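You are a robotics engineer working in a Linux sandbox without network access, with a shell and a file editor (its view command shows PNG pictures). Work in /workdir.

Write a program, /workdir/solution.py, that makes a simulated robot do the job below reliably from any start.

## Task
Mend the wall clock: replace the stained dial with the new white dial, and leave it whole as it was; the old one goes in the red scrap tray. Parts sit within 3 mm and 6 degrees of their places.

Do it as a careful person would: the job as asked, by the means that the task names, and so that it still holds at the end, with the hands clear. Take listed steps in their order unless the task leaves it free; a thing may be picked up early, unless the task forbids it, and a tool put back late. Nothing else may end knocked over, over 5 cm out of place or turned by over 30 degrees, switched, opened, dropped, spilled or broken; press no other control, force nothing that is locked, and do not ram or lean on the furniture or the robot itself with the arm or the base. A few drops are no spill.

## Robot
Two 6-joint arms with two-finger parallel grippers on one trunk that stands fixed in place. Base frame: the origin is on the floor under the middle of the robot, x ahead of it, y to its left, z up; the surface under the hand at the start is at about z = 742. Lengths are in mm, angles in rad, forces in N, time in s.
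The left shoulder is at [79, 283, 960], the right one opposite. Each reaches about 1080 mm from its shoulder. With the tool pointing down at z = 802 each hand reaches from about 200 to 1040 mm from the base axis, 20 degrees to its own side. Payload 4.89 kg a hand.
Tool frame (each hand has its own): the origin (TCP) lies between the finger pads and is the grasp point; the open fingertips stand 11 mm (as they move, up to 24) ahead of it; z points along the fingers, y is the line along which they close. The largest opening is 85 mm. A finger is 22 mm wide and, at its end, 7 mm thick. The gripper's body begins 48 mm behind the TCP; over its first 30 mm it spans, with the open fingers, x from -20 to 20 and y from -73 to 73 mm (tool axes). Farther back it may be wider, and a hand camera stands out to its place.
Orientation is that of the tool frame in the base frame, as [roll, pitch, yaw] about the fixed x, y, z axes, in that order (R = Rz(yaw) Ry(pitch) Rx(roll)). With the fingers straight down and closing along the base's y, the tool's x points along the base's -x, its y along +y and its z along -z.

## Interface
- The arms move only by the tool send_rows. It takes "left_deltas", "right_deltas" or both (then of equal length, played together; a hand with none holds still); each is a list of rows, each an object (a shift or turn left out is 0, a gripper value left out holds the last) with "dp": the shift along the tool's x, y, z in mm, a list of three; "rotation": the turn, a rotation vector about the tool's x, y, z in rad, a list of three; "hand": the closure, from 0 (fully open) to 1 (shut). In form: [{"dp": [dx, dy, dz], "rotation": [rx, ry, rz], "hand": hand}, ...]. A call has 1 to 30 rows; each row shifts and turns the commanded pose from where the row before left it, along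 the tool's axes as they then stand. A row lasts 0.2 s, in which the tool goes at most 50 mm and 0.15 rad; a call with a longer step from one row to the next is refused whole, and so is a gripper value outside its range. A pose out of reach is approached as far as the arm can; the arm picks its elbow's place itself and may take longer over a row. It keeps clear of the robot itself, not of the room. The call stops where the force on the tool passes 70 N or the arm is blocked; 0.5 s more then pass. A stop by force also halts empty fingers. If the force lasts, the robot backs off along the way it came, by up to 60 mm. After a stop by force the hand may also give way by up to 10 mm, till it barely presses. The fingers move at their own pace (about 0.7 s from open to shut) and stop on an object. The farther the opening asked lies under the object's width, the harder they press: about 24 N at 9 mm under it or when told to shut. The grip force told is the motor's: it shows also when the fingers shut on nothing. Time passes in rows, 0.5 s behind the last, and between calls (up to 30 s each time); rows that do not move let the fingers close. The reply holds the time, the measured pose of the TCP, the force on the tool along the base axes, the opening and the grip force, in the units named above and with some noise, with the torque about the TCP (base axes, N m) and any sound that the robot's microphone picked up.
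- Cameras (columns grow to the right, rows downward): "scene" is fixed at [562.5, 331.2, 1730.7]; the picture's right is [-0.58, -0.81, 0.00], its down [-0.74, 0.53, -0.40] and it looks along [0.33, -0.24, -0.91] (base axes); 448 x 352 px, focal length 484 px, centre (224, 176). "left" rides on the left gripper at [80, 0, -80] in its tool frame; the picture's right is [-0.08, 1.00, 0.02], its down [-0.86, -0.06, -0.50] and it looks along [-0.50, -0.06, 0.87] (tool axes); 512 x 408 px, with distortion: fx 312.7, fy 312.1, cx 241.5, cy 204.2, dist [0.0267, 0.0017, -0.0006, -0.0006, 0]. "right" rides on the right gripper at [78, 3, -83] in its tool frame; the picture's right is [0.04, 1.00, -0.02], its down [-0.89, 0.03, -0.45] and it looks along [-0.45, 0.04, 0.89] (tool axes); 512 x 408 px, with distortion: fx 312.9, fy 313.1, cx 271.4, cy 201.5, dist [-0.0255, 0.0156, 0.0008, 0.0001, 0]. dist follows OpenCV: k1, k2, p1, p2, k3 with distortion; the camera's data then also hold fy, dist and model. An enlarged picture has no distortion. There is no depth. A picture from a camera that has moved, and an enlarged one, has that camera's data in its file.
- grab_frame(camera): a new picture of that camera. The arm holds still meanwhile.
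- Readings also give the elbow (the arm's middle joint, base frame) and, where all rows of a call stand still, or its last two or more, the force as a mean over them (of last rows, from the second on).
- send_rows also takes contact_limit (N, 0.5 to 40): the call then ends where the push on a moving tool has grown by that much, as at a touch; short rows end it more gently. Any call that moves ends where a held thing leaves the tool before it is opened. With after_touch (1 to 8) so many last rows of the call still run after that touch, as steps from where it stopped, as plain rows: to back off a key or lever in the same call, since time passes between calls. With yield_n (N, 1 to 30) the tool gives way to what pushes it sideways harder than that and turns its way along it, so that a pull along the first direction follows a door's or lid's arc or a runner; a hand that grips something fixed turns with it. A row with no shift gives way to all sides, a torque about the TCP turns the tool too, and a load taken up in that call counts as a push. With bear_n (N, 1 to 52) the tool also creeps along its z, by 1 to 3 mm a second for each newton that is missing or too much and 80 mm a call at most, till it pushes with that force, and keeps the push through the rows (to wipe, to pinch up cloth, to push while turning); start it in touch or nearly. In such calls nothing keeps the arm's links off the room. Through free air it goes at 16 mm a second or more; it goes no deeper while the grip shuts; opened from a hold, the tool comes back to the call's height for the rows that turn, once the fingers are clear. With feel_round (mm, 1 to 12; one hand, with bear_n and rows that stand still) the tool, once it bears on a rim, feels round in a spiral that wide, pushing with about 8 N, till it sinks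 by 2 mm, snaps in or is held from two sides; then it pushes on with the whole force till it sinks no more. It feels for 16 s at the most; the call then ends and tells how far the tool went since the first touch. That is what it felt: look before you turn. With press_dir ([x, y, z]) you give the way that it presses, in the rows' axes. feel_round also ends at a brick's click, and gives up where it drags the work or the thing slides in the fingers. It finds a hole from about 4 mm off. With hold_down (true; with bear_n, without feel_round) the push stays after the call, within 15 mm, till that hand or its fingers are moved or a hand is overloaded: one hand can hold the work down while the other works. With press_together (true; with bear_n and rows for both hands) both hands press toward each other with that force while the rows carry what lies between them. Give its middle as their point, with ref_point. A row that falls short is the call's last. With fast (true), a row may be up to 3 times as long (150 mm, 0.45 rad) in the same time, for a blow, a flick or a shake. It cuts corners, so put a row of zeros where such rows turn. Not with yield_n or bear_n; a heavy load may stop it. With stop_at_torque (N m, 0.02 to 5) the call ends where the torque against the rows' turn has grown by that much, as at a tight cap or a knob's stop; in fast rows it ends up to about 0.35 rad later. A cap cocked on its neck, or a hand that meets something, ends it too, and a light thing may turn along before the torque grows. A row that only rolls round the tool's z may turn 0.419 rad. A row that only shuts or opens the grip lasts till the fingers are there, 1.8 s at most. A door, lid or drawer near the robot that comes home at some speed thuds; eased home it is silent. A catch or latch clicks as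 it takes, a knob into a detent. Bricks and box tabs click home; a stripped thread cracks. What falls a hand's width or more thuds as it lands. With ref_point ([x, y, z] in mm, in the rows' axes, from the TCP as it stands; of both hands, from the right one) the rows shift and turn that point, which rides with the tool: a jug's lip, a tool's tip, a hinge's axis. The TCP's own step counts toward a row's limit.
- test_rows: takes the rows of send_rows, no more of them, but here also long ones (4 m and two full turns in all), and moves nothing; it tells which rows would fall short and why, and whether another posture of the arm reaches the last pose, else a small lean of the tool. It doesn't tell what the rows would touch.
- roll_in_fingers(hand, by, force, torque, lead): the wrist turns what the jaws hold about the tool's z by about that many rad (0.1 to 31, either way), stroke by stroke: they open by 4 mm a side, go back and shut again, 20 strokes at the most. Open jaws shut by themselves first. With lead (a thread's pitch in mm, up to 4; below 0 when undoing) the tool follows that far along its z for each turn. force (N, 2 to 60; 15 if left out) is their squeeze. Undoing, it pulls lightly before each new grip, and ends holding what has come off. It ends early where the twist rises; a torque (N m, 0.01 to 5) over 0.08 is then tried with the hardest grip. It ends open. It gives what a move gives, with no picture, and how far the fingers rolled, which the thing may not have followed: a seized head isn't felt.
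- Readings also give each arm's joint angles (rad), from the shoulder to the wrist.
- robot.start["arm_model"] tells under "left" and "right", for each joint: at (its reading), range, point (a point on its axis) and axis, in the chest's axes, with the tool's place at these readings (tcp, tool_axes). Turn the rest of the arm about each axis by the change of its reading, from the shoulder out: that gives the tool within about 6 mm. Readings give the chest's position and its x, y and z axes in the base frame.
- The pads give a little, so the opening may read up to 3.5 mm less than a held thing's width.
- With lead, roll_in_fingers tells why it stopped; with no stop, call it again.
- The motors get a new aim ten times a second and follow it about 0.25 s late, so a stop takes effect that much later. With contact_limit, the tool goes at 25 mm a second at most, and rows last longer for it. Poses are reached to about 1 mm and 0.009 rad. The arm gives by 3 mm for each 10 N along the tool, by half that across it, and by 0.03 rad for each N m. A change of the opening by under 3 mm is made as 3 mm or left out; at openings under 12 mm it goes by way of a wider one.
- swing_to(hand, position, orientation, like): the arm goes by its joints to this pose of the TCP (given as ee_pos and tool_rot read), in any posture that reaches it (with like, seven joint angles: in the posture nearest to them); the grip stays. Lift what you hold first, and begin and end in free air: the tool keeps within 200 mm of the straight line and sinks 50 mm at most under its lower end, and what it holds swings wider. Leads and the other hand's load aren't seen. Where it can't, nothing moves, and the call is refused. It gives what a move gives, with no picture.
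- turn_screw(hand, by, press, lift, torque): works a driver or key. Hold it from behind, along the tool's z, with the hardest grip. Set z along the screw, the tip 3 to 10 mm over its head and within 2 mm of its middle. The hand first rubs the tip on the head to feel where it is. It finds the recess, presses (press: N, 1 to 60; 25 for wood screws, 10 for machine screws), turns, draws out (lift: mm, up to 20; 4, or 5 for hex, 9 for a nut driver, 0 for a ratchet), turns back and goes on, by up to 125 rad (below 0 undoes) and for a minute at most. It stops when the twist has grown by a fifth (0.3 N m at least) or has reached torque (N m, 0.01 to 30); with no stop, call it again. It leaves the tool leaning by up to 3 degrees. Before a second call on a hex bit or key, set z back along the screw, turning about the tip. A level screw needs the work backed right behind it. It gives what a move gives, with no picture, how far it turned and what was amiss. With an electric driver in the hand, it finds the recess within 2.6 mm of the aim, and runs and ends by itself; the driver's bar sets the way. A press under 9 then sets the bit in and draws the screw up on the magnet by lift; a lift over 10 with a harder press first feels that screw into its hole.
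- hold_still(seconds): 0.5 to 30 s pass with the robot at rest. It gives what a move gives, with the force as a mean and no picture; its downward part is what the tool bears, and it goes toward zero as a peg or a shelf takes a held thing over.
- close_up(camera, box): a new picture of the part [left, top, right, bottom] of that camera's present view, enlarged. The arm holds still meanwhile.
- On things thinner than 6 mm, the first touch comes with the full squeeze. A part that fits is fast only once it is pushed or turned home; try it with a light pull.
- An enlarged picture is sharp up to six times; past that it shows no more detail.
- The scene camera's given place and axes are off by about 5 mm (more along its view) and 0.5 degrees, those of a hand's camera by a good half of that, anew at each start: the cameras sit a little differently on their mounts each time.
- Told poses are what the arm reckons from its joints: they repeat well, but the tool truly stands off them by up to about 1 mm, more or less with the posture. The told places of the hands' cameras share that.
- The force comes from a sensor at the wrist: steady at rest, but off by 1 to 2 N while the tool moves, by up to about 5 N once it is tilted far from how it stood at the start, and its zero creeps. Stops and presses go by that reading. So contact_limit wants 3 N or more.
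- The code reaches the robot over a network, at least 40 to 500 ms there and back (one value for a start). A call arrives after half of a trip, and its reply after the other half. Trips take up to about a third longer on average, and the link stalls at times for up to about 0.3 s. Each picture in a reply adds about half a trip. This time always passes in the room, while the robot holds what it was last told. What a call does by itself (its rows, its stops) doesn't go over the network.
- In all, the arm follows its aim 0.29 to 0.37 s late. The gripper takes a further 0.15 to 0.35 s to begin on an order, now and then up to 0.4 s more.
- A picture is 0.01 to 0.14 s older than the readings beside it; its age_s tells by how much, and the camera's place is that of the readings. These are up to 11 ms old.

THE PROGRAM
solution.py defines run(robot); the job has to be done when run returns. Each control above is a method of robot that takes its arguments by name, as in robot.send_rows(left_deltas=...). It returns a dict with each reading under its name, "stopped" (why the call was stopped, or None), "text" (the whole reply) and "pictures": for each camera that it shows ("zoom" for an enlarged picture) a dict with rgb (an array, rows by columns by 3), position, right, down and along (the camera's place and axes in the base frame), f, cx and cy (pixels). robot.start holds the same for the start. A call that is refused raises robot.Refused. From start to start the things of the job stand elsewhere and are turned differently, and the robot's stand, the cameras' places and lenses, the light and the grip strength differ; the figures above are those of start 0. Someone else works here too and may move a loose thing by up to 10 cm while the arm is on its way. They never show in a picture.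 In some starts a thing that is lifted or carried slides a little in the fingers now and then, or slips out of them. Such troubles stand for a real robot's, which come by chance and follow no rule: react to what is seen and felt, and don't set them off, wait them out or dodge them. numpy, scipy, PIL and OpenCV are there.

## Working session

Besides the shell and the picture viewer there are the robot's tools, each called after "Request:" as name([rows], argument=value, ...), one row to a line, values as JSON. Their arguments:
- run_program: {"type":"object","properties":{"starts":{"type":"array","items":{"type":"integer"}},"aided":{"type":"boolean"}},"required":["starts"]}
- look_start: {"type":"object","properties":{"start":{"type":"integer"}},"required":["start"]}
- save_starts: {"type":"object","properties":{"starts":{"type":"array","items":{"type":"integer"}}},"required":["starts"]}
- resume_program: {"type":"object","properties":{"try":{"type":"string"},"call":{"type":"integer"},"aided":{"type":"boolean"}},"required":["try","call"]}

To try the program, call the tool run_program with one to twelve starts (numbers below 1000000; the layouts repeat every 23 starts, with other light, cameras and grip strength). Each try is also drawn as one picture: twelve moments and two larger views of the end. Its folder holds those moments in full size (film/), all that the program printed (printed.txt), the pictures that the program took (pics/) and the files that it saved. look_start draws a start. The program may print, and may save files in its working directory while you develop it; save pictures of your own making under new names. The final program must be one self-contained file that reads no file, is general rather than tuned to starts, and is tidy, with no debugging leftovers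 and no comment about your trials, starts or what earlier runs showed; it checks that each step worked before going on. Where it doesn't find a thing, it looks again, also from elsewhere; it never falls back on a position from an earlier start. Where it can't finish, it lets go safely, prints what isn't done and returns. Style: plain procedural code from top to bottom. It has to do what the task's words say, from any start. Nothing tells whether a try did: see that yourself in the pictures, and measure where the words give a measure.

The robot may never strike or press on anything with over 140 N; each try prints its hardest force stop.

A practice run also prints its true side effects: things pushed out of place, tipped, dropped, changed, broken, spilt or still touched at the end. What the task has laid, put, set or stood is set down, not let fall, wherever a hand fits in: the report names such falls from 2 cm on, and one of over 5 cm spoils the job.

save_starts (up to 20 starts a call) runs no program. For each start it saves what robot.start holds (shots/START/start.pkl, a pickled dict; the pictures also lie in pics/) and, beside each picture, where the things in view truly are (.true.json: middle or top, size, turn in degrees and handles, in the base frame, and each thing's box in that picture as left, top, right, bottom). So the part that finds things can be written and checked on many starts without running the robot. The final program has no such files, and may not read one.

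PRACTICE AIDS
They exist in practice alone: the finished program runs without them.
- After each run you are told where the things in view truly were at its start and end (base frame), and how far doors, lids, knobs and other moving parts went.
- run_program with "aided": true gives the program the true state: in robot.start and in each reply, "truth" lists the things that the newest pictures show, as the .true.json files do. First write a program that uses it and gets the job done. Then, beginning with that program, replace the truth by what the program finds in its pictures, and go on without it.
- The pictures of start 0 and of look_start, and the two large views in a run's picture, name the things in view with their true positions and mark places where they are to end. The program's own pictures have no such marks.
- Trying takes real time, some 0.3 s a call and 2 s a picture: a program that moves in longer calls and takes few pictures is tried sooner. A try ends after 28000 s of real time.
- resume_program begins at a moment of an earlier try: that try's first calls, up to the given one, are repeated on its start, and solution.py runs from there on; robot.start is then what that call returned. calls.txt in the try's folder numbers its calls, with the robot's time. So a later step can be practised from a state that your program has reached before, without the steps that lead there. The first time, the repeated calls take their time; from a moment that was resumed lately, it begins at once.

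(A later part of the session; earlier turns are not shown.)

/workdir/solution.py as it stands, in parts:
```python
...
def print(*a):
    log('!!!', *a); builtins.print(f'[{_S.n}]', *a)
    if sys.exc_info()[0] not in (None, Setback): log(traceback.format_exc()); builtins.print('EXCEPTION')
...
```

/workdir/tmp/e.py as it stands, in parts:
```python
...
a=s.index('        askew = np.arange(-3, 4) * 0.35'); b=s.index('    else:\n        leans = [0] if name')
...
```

```bash
cd /workdir && cat build.sh && ./build.sh final && wc solution.py && awk 'length>120' solution.py | wc -l && (python3 -m pyflakes solution.py || true) && cp solution.py tmp/solution_v072.py && rm -rf tmp/src_v072 && cp -r src tmp/src_v072
```

```text
#!/bin/sh
cd /workdir
if [ "$1" = final ]; then cat src/*.py > solution.py; else cat src/*.py dev/hooks.py $1 > solution.py; fi
python3 -m pyflakes solution.py 2>/dev/null | head; python3 -c "compile(open('/workdir/solution.py').read(),'s','exec')"
  2006  13425 100669 solution.py
0
python3.13: No module named pyflakes
```

```bash
cd /workdir && diff tmp/solution_v052.py solution.py
```

```text
658c658,659
<     costs = (apart(poses, w.pose["case"]) / 200 + np.maximum(0, (55 if name in SMALL else 30) - gap) / 15
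---
>     away = apart(poses, w.pose["case"])
>     costs = (away / 200 + np.maximum(0, away - 360) / 50 + np.maximum(0, (55 if name in SMALL else 30) - gap) / 15
662c663
<         costs[apart(poses, spot) < 40] = np.inf
---
>         costs += np.where(apart(poses, spot) < 40, np.inf, np.maximum(0, 120 - apart(poses, spot)) / 100)
823c824,829
<     heights = np.maximum(ndimage.maximum_filter(terrain(w, [w.held]), footprint=disc(14)), w.bench + 25)
---
>     # Things of unknown height get more room: those seen on the bench, and those met in setting a part down.
>     unknown = w.clutter > 0
>     for spot in w.bad_spots:
>         unknown |= np.linalg.norm(MAP_CELLS - place_of(spot)[:2], axis=2) < 100
>     heights = np.maximum(terrain(w, [w.held]), w.bench + np.where(unknown, 90, 25))
>     heights = ndimage.maximum_filter(heights, footprint=disc(14))
988c994
<     for reach, spacing in ((4, 2), (140, 4)):
---
>     for reach, spacing, needed in ((4, 2, FAIR_MARK), (140, 4, FAIR_MARK), (300, 4, GOOD_MARK)):
989a996,998
>         for name in ("bezel", *DIALS):
>             if whereabouts(w, name) in ("bench", "tray"):
>                 seeds = seeds[apart(seeds, w.pose[name]) > 50]
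991c1000
<         if mark > FAIR_MARK:
---
>         if mark > needed:
1756c1765
<                or follow(w, hand, [raised(tool, -6)], 0.8, contact_limit=3))
---
>                or follow(w, hand, [raised(tool, -15)], 0.8, contact_limit=3))
1758a1768
>         w.clock_known = False
1827a1838,1851
> def thread_on(w, hand, tool, entry):
>     """Lower the held part from `entry` above a tool pose. Returns the pose last aimed at, and whether it met anything.
>     A small part that catches on the post's pointed tip is tried again beside the spot where it got lowest."""
>     depth, step, limit = (-7, 0.8, 8) if w.held in CLICKING else (2, 1.6, 6)
>     aim, stops = tool, []
>     for way in heading(2.4 * np.arange(10)):
>         touched = follow(w, hand, [raised(aim, entry), raised(aim, depth)], step, contact_limit=limit)
>         if w.held not in SMALL or not holding(w, hand) or height_over(w, hand, tool) < max(2.5, entry - 9):
>             break
>         stops.append(w.now[hand + "_ee_pos"] - place_of(tool))
>         aim = frame(min(stops, key=lambda stop: stop[2]) * (1 - UP) + 1.1 * way) @ tool
>     return aim, touched
> 
> 
1838,1842c1862,1865
<     if name in CLICKING:
<         touched = follow(w, hand, [raised(tool, -7)], 0.8, contact_limit=8)
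<     else:
<         touched = (all(follow(w, hand, [raised(tool, 2)], step, contact_limit=6) for step in (1.6, 0.8, 0.8))
<                    or follow(w, hand, [raised(tool, -4)], 0.5, contact_limit=3))
---
>     tool, touched = thread_on(w, hand, tool, entry)
>     if name not in CLICKING:
>         held_up = touched and all(follow(w, hand, [raised(tool, 2)], 0.8, contact_limit=6) for _ in range(2))
>         touched = held_up or follow(w, hand, [raised(tool, -4)], 0.5, contact_limit=3)
1875a1899,1901
>         if not w.clock_known:
>             follow(w, hand, [raised(w.aim[hand], w.bench + 130 - fingertips_level(w, w.aim[hand]))], 10)
>             track_clock(w, look_past_load(w, hand, None)[:1])
1939c1965
<             if w.setbacks > 6:
---
>             if w.setbacks > 8:
```

```bash
cd /workdir && python3 - <<'E'
import ast,re,collections
s=open('solution.py').read()
t=ast.parse(s)
names=[]
for n in t.body:
    if isinstance(n,(ast.FunctionDef,ast.ClassDef)): names.append(n.name)
    elif isinstance(n,ast.Assign):
        for g in n.targets:
            for m in ast.walk(g):
                if isinstance(m,ast.Name): names.append(m.id)
    elif isinstance(n,(ast.Import,ast.ImportFrom)):
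        names+= [a.asname or a.name for a in n.names]
for n in names:
    if len(re.findall(r'\b'+re.escape(n)+r'\b',s))<2: print('unused',n)
print(re.findall(r'.*(?:truth|open\(|pickle|start \d|debug|TODO).*',s))
E
grep -n "print(" solution.py
```

```text
[]
1032:def red_footprint(w, view, points):
1048:    red = ndimage.binary_opening(ndimage.binary_fill_holes(red_footprint(w, view, map_plane(w.bench)) > 0), disc(8))
1064:    footprint = red_footprint(w, behind(w, view, "stained dial"), apply(w.pose["tray"], shifts))
1963:            print(f"Setback: {setback}")
2000:        print("The clock is mended and the stained dial lies in the tray.")
2003:        print(f"Stopped: {setback}. Not done: {left or 'the last check'}.")
```

Request:
run_program(starts=[184,185,186,187,188,189,190,191,192,193,194,195])

```text
start 184: the program ran to its end; ended at 573 s after 300 calls; force stops 0; side effects: none; picture: runs/072_start184/film.png
truly, at the start (base frame, mm): clock case middle [869.0, 41.0, 775.0], turned -99.0 degrees; white dial middle [885.0, -181.0, 750.0], turned 91.0 degrees; hour hand middle [852.0, 30.0, 784.0], turned 171.0 degrees; minute hand middle [878.0, 40.0, 794.0], turned -99.0 degrees; brass hand cap middle [854.0, 44.0, 808.0], turned -99.0 degrees; cream bezel middle [854.0, 44.0, 786.0], turned -99.0 degrees; stained dial middle [859.0, 43.0, 784.0], turned -99.0 degrees; scrap top [914.0, 304.0, 746.0], turned -104.0 degrees; green paint sample middle [648.0, -467.0, 761.0], turned -127.0 degrees
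truly, at the end (base frame, mm): clock case middle [869.0, 42.0, 775.0], turned -99.0 degrees; white dial middle [859.0, 43.0, 784.0], turned -99.0 degrees; hour hand middle [852.0, 30.0, 784.0], turned 171.0 degrees; minute hand middle [877.0, 40.0, 794.0], turned -99.0 degrees; brass hand cap middle [854.0, 44.0, 808.0], turned -89.0 degrees; cream bezel middle [854.0, 44.0, 786.0], turned -99.0 degrees; stained dial middle [920.0, 310.0, 754.0], turned -144.0 degrees; scrap top [914.0, 304.0, 746.0], turned -104.0 degrees
Setback: the stained dial did not come to stand at the right height
The clock is mended and the stained dial lies in the tray.

start 185: the program ran to its end; ended at 572 s after 299 calls; force stops 0; side effects: none; picture: runs/072_start185/film.png
truly, at the start (base frame, mm): clock case middle [904.0, 160.0, 774.0], turned -110.0 degrees; white dial middle [896.0, 497.0, 749.0], turned 150.0 degrees; hour hand middle [885.0, 151.0, 782.0], turned 160.0 degrees; minute hand middle [912.0, 157.0, 793.0], turned -110.0 degrees; brass hand cap middle [890.0, 165.0, 806.0], turned -110.0 degrees; cream bezel middle [890.0, 165.0, 785.0], turned -110.0 degrees; stained dial middle [894.0, 163.0, 782.0], turned -110.0 degrees; scrap top [875.0, -155.0, 745.0], turned -85.0 degrees; green paint sample middle [764.0, -296.0, 760.0], turned -60.0 degrees; red scrap tray middle [875.0, -155.0, 753.0], turned -85.0 degrees; blue paint sample middle [759.0, -453.0, 760.0], turned -102.0 degrees; fern stamp middle [904.0, -325.0, 753.0], turned 19.0 degrees; dark wax puck middle [903.0, -445.0, 755.0], turned -126.0 degrees; brown carton left bottom flap middle [851.0, -534.0, 749.0], turned to 0.0 degrees (shut 90.0, open 0.0); brown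 carton front bottom flap middle [836.0, -560.0, 743.0], turned to 0.0 degrees (shut 90.0, open 0.0)
truly, at the end (base frame, mm): clock case middle [903.0, 161.0, 774.0], turned -108.0 degrees; white dial middle [893.0, 164.0, 782.0], turned -108.0 degrees; hour hand middle [884.0, 152.0, 782.0], turned 162.0 degrees; minute hand middle [911.0, 158.0, 793.0], turned -108.0 degrees; brass hand cap middle [889.0, 165.0, 806.0], turned -104.0 degrees; cream bezel middle [889.0, 165.0, 785.0], turned -108.0 degrees; stained dial middle [878.0, -156.0, 753.0], turned -65.0 degrees; scrap top [875.0, -155.0, 745.0], turned -85.0 degrees
truly, parts that move: brown carton left bottom flap turns from 90 (shut) to 0 (open) degrees: 0 at the start, 0 to 0 on the way, 0 at the end; brown carton front bottom flap turns from 90 (shut) to 0 (open) degrees: 0 at the start, 0 to 0 on the way, 0 at the end
Setback: stopped in row 6 (left hand): the held thing left the tool; the commanded pose is now the measured one
The clock is mended and the stained dial lies in the tray.

start 186: the program ran to its end; ended at 530 s after 282 calls; force stops 0; side effects: none; picture: runs/072_start186/film.png
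truly, at the start (base frame, mm): clock case middle [835.0, -49.0, 777.0], turned -99.0 degrees; white dial middle [767.0, -277.0, 755.0], turned 170.0 degrees; hour hand middle [819.0, -60.0, 786.0], turned 171.0 degrees; minute hand middle [843.0, -50.0, 795.0], turned -99.0 degrees; brass hand cap middle [821.0, -47.0, 808.0], turned -99.0 degrees; cream bezel middle [821.0, -47.0, 788.0], turned -99.0 degrees; stained dial middle [825.0, -48.0, 786.0], turned -99.0 degrees; scrap top [943.0, 232.0, 751.0], turned -94.0 degrees; green paint sample middle [617.0, -455.0, 769.0], turned -136.0 degrees; fern stamp middle [723.0, -507.0, 759.0], turned -64.0 degrees; blue paint sample middle [574.0, -622.0, 769.0], turned -91.0 degrees
truly, at the end (base frame, mm): clock case middle [835.0, -49.0, 777.0], turned -99.0 degrees; white dial middle [826.0, -47.0, 786.0], turned -100.0 degrees; hour hand middle [818.0, -60.0, 786.0], turned 170.0 degrees; minute hand middle [842.0, -51.0, 795.0], turned -100.0 degrees; brass hand cap middle [821.0, -47.0, 808.0], turned -100.0 degrees; cream bezel middle [821.0, -47.0, 788.0], turned -102.0 degrees; stained dial middle [944.0, 240.0, 759.0], turned -84.0 degrees; scrap top [943.0, 232.0, 751.0], turned -94.0 degrees; green paint sample middle [617.0, -455.0, 769.0], turned -136.0 degrees
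The clock is mended and the stained dial lies in the tray.

start 187: the program ran to its end; ended at 589 s after 330 calls; force stops 0; side effects: none; picture: runs/072_start187/film.png
truly, at the start (base frame, mm): clock case middle [862.0, 135.0, 761.0], turned -116.0 degrees; white dial middle [844.0, -112.0, 738.0], turned -142.0 degrees; hour hand middle [843.0, 130.0, 769.0], turned 154.0 degrees; minute hand middle [869.0, 132.0, 779.0], turned -116.0 degrees; brass hand cap middle [849.0, 141.0, 791.0], turned -116.0 degrees; cream bezel middle [849.0, 141.0, 771.0], turned -116.0 degrees; stained dial middle [853.0, 139.0, 769.0], turned -116.0 degrees; scrap top [912.0, 439.0, 735.0], turned -96.0 degrees; green paint sample middle [744.0, -295.0, 752.0], turned -30.0 degrees; red scrap tray middle [912.0, 439.0, 744.0], turned -96.0 degrees
truly, at the end (base frame, mm): clock case middle [861.0, 135.0, 761.0], turned -117.0 degrees; white dial middle [853.0, 139.0, 769.0], turned -116.0 degrees; hour hand middle [843.0, 130.0, 769.0], turned 154.0 degrees; minute hand middle [868.0, 132.0, 779.0], turned -116.0 degrees; brass hand cap middle [849.0, 141.0, 791.0], turned -102.0 degrees; cream bezel middle [849.0, 141.0, 771.0], turned -113.0 degrees; stained dial middle [915.0, 450.0, 742.0], turned -66.0 degrees; scrap top [912.0, 439.0, 735.0], turned -96.0 degrees
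The clock is mended and the stained dial lies in the tray.

start 188: the program ran to its end; ended at 531 s after 281 calls; force stops 0; side effects: none; picture: runs/072_start188/film.png
truly, at the start (base frame, mm): clock case middle [856.0, 131.0, 772.0], turned -82.0 degrees; white dial middle [905.0, -155.0, 747.0], turned 100.0 degrees; hour hand middle [843.0, 115.0, 781.0], turned -172.0 degrees; minute hand middle [864.0, 132.0, 792.0], turned -82.0 degrees; brass hand cap middle [841.0, 129.0, 806.0], turned -82.0 degrees; cream bezel middle [841.0, 129.0, 783.0], turned -82.0 degrees; stained dial middle [845.0, 129.0, 781.0], turned -82.0 degrees; scrap top [909.0, 462.0, 743.0], turned -98.0 degrees; green paint sample middle [749.0, -346.0, 760.0], turned -74.0 degrees
truly, at the end (base frame, mm): clock case middle [856.0, 131.0, 772.0], turned -82.0 degrees; white dial middle [846.0, 130.0, 781.0], turned -82.0 degrees; hour hand middle [843.0, 115.0, 781.0], turned -172.0 degrees; minute hand middle [865.0, 133.0, 792.0], turned -82.0 degrees; brass hand cap middle [841.0, 129.0, 806.0], turned -82.0 degrees; cream bezel middle [841.0, 129.0, 783.0], turned -82.0 degrees; stained dial middle [917.0, 474.0, 751.0], turned -58.0 degrees; scrap top [909.0, 462.0, 743.0], turned -98.0 degrees
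truly, parts that move: brown carton left top flap turns from 90 (shut) to 0 (open) degrees: 0 at the start, 0 to 0 on the way, 0 at the end; brown carton left wall turns from 90 (shut) to 0 (open) degrees: 2 at the start, 2 to 2 on the way, 2 at the end; brown carton front top flap turns from 90 (shut) to 0 (open) degrees: 0 at the start, 0 to 0 on the way, 0 at the end
The clock is mended and the stained dial lies in the tray.

start 189: the program ran to its end; ended at 514 s after 266 calls; force stops 0; side effects: none; picture: runs/072_start189/film.png
truly, at the start (base frame, mm): clock case middle [782.0, 162.0, 766.0], turned -100.0 degrees; white dial middle [986.0, -15.0, 744.0], turned 113.0 degrees; hour hand middle [766.0, 152.0, 774.0], turned 170.0 degrees; minute hand middle [789.0, 161.0, 784.0], turned -100.0 degrees; brass hand cap middle [769.0, 165.0, 796.0], turned -100.0 degrees; cream bezel middle [769.0, 165.0, 776.0], turned -100.0 degrees; stained dial middle [773.0, 164.0, 774.0], turned -100.0 degrees; scrap top [787.0, 432.0, 740.0], turned -116.0 degrees; red scrap tray middle [787.0, 432.0, 748.0], turned -116.0 degrees; green paint sample middle [717.0, -319.0, 757.0], turned -76.0 degrees
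truly, at the end (base frame, mm): clock case middle [782.0, 162.0, 766.0], turned -99.0 degrees; white dial middle [772.0, 163.0, 774.0], turned -99.0 degrees; hour hand middle [767.0, 151.0, 774.0], turned 171.0 degrees; minute hand middle [789.0, 161.0, 784.0], turned -99.0 degrees; brass hand cap middle [768.0, 164.0, 796.0], turned -100.0 degrees; cream bezel middle [768.0, 164.0, 776.0], turned -99.0 degrees; stained dial middle [795.0, 438.0, 748.0], turned -76.0 degrees; scrap top [787.0, 432.0, 740.0], turned -116.0 degrees
The clock is mended and the stained dial lies in the tray.

start 190: the program ran to its end; ended at 551 s after 270 calls; force stops 0; side effects: none; picture: runs/072_start190/film.png
truly, at the start (base frame, mm): clock case middle [817.0, 121.0, 763.0], turned -94.0 degrees; white dial middle [831.0, -143.0, 739.0], turned 54.0 degrees; hour hand middle [802.0, 109.0, 771.0], turned 176.0 degrees; minute hand middle [825.0, 121.0, 781.0], turned -94.0 degrees; brass hand cap middle [803.0, 122.0, 794.0], turned -94.0 degrees; cream bezel middle [803.0, 122.0, 773.0], turned -94.0 degrees; stained dial middle [807.0, 122.0, 771.0], turned -94.0 degrees; scrap top [861.0, 385.0, 736.0], turned -76.0 degrees; red scrap tray middle [861.0, 385.0, 745.0], turned -76.0 degrees; green paint sample middle [725.0, -343.0, 752.0], turned -35.0 degrees
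truly, at the end (base frame, mm): clock case middle [817.0, 120.0, 763.0], turned -94.0 degrees; white dial middle [807.0, 121.0, 771.0], turned -94.0 degrees; hour hand middle [802.0, 108.0, 771.0], turned 176.0 degrees; minute hand middle [825.0, 120.0, 781.0], turned -94.0 degrees; brass hand cap middle [803.0, 121.0, 794.0], turned -94.0 degrees; cream bezel middle [803.0, 121.0, 773.0], turned -95.0 degrees; stained dial middle [856.0, 396.0, 744.0], turned -65.0 degrees; scrap top [861.0, 385.0, 736.0], turned -76.0 degrees
truly, parts that move: brown carton left bottom flap turns from 90 (shut) to 0 (open) degrees: 0 at the start, 0 to 0 on the way, 0 at the end
The clock is mended and the stained dial lies in the tray.

start 191: the program ran to its end; ended at 539 s after 276 calls; force stops 0; side effects: none; picture: runs/072_start191/film.png
truly, at the start (base frame, mm): clock case middle [863.0, 170.0, 774.0], turned -82.0 degrees; white dial middle [960.0, -95.0, 749.0], turned -52.0 degrees; hour hand middle [849.0, 153.0, 783.0], turned -172.0 degrees; minute hand middle [871.0, 171.0, 794.0], turned -82.0 degrees; brass hand cap middle [847.0, 167.0, 808.0], turned -82.0 degrees; cream bezel middle [847.0, 167.0, 785.0], turned -82.0 degrees; stained dial middle [852.0, 168.0, 783.0], turned -82.0 degrees; scrap top [889.0, 409.0, 744.0], turned -95.0 degrees; red scrap tray middle [889.0, 409.0, 752.0], turned -95.0 degrees
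truly, at the end (base frame, mm): clock case middle [862.0, 170.0, 774.0], turned -82.0 degrees; white dial middle [851.0, 169.0, 783.0], turned -82.0 degrees; hour hand middle [849.0, 153.0, 783.0], turned -172.0 degrees; minute hand middle [871.0, 171.0, 794.0], turned -82.0 degrees; brass hand cap middle [847.0, 167.0, 808.0], turned -84.0 degrees; cream bezel middle [847.0, 167.0, 785.0], turned -82.0 degrees; stained dial middle [891.0, 409.0, 752.0], turned -124.0 degrees; scrap top [889.0, 409.0, 744.0], turned -95.0 degrees
The clock is mended and the stained dial lies in the tray.

start 192: the program ran to its end; ended at 537 s after 268 calls; force stops 0; side effects: none; picture: runs/072_start192/film.png
truly, at the start (base frame, mm): clock case middle [818.0, 169.0, 768.0], turned -96.0 degrees; white dial middle [881.0, -100.0, 743.0], turned 30.0 degrees; hour hand middle [801.0, 156.0, 777.0], turned 174.0 degrees; minute hand middle [826.0, 168.0, 788.0], turned -96.0 degrees; brass hand cap middle [803.0, 170.0, 802.0], turned -96.0 degrees; cream bezel middle [803.0, 170.0, 779.0], turned -96.0 degrees; stained dial middle [807.0, 170.0, 777.0], turned -96.0 degrees; scrap top [842.0, 459.0, 739.0], turned -80.0 degrees; red scrap tray middle [842.0, 459.0, 747.0], turned -80.0 degrees; green paint sample middle [718.0, -333.0, 757.0], turned -35.0 degrees; blue paint sample middle [730.0, -425.0, 757.0], turned -56.0 degrees
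truly, at the end (base frame, mm): clock case middle [818.0, 168.0, 768.0], turned -96.0 degrees; white dial middle [807.0, 169.0, 777.0], turned -96.0 degrees; hour hand middle [801.0, 155.0, 777.0], turned 174.0 degrees; minute hand middle [826.0, 167.0, 788.0], turned -96.0 degrees; brass hand cap middle [802.0, 169.0, 802.0], turned -95.0 degrees; cream bezel middle [802.0, 169.0, 779.0], turned -96.0 degrees; stained dial middle [840.0, 469.0, 747.0], turned -51.0 degrees; scrap top [842.0, 459.0, 739.0], turned -80.0 degrees
The clock is mended and the stained dial lies in the tray.

start 193: the program ran to its end; ended at 551 s after 284 calls; force stops 0; side effects: none; picture: runs/072_start193/film.png
truly, at the start (base frame, mm): clock case middle [752.0, 225.0, 779.0], turned -86.0 degrees; white dial middle [862.0, 33.0, 755.0], turned -141.0 degrees; hour hand middle [738.0, 211.0, 787.0], turned -176.0 degrees; minute hand middle [760.0, 226.0, 797.0], turned -86.0 degrees; brass hand cap middle [737.0, 224.0, 810.0], turned -86.0 degrees; cream bezel middle [737.0, 224.0, 789.0], turned -86.0 degrees; stained dial middle [741.0, 225.0, 787.0], turned -86.0 degrees; scrap top [807.0, 468.0, 751.0], turned -87.0 degrees; green paint sample middle [735.0, -187.0, 766.0], turned -47.0 degrees; fern stamp middle [845.0, -180.0, 760.0], turned -6.0 degrees; red scrap tray middle [807.0, 468.0, 760.0], turned -87.0 degrees
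truly, at the end (base frame, mm): clock case middle [751.0, 226.0, 779.0], turned -85.0 degrees; white dial middle [741.0, 225.0, 787.0], turned -84.0 degrees; hour hand middle [738.0, 212.0, 787.0], turned -174.0 degrees; minute hand middle [759.0, 227.0, 797.0], turned -84.0 degrees; brass hand cap middle [737.0, 225.0, 810.0], turned -84.0 degrees; cream bezel middle [737.0, 225.0, 789.0], turned -85.0 degrees; stained dial middle [809.0, 482.0, 759.0], turned -46.0 degrees; scrap top [807.0, 468.0, 751.0], turned -87.0 degrees
The clock is mended and the stained dial lies in the tray.

start 194: the program ran to its end; ended at 556 s after 266 calls; force stops 0; side effects: none; picture: runs/072_start194/film.png
truly, at the start (base frame, mm): clock case middle [735.0, 257.0, 768.0], turned -76.0 degrees; white dial middle [974.0, 75.0, 746.0], turned 38.0 degrees; hour hand middle [725.0, 242.0, 777.0], turned -166.0 degrees; minute hand middle [743.0, 259.0, 786.0], turned -76.0 degrees; brass hand cap middle [722.0, 254.0, 798.0], turned -76.0 degrees; cream bezel middle [722.0, 254.0, 779.0], turned -76.0 degrees; stained dial middle [726.0, 255.0, 777.0], turned -76.0 degrees; scrap top [737.0, 553.0, 743.0], turned -89.0 degrees; green paint sample middle [719.0, -209.0, 759.0], turned -127.0 degrees; fern stamp middle [845.0, -175.0, 751.0], turned -14.0 degrees; red scrap tray middle [737.0, 553.0, 751.0], turned -89.0 degrees
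truly, at the end (base frame, mm): clock case middle [734.0, 259.0, 768.0], turned -75.0 degrees; white dial middle [724.0, 256.0, 777.0], turned -75.0 degrees; hour hand middle [724.0, 243.0, 777.0], turned -165.0 degrees; minute hand middle [741.0, 261.0, 786.0], turned -75.0 degrees; brass hand cap middle [720.0, 255.0, 798.0], turned -76.0 degrees; cream bezel middle [720.0, 255.0, 779.0], turned -74.0 degrees; stained dial middle [741.0, 564.0, 750.0], turned -50.0 degrees; scrap top [737.0, 553.0, 743.0], turned -89.0 degrees
The clock is mended and the stained dial lies in the tray.

start 195: the program ran to its end; ended at 512 s after 280 calls; force stops 0; side effects: none; picture: runs/072_start195/film.png
truly, at the start (base frame, mm): clock case middle [820.0, 248.0, 779.0], turned -75.0 degrees; white dial middle [752.0, -31.0, 755.0], turned 128.0 degrees; hour hand middle [809.0, 232.0, 787.0], turned -165.0 degrees; minute hand middle [828.0, 250.0, 797.0], turned -75.0 degrees; brass hand cap middle [806.0, 245.0, 810.0], turned -75.0 degrees; cream bezel middle [806.0, 245.0, 789.0], turned -75.0 degrees; stained dial middle [810.0, 246.0, 787.0], turned -75.0 degrees; scrap top [775.0, 489.0, 751.0], turned -99.0 degrees; green paint sample middle [678.0, -217.0, 769.0], turned -69.0 degrees; blue paint sample middle [638.0, -334.0, 769.0], turned -66.0 degrees; fern stamp middle [746.0, -309.0, 759.0], turned 36.0 degrees; pink knob pack middle [853.0, -288.0, 766.0], turned -111.0 degrees; dark wax puck middle [782.0, -391.0, 760.0], turned -56.0 degrees; red scrap tray middle [775.0, 489.0, 760.0], turned -99.0 degrees
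truly, at the end (base frame, mm): clock case middle [820.0, 249.0, 779.0], turned -75.0 degrees; white dial middle [811.0, 247.0, 787.0], turned -75.0 degrees; hour hand middle [810.0, 232.0, 787.0], turned -165.0 degrees; minute hand middle [828.0, 251.0, 797.0], turned -75.0 degrees; brass hand cap middle [806.0, 245.0, 810.0], turned -77.0 degrees; cream bezel middle [806.0, 245.0, 789.0], turned -74.0 degrees; stained dial middle [779.0, 501.0, 759.0], turned -49.0 degrees; scrap top [775.0, 489.0, 751.0], turned -99.0 degrees; blue paint sample middle [638.0, -334.0, 769.0], turned -66.0 degrees
The clock is mended and the stained dial lies in the tray.
```

View /workdir/runs/072_start187/film.png

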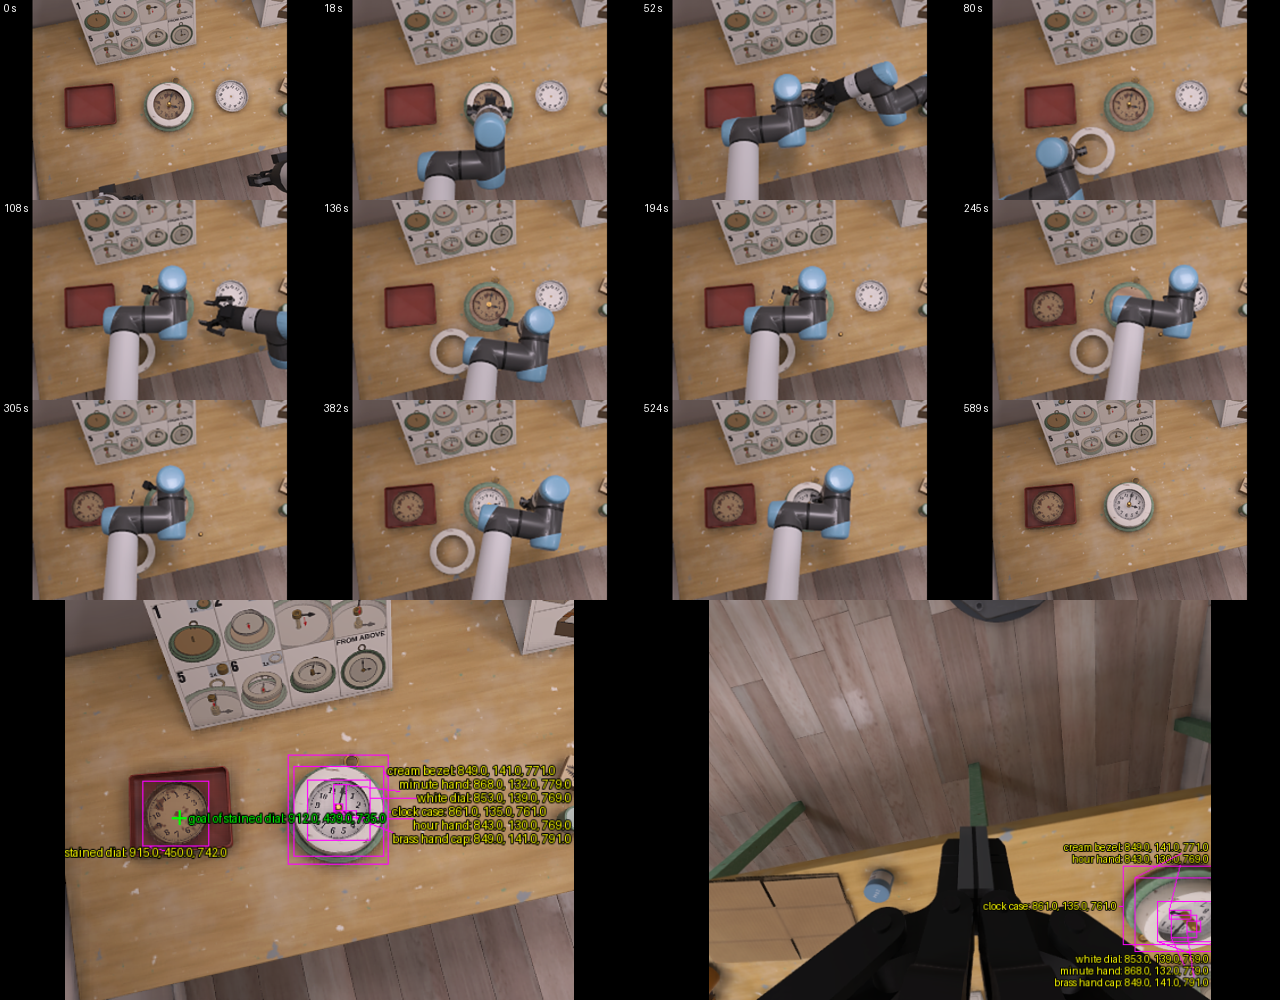

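```bash
cd /workdir; for s in 184 185 186 187 188 189 190 191 192 193 194 195; do echo -n "$s: "; grep -o -i "snap\|thud\|click" runs/072_start$s/calls.txt | sort | uniq -c | tr '\n' ' '; echo; done; head -5 runs/072_start185/calls.txt; grep -n -i "left the tool" runs/072_start185/calls.txt
```

```text
184: 
185: 
186: 
187: 
188: 
189: 
190: 
191: 
192: 
193: 
194: 
195: 
1 0.1 s grab_frame
2 2.7 s send_rows
3 5.3 s send_rows
4 5.4 s grab_frame
5 5.7 s grab_frame
```

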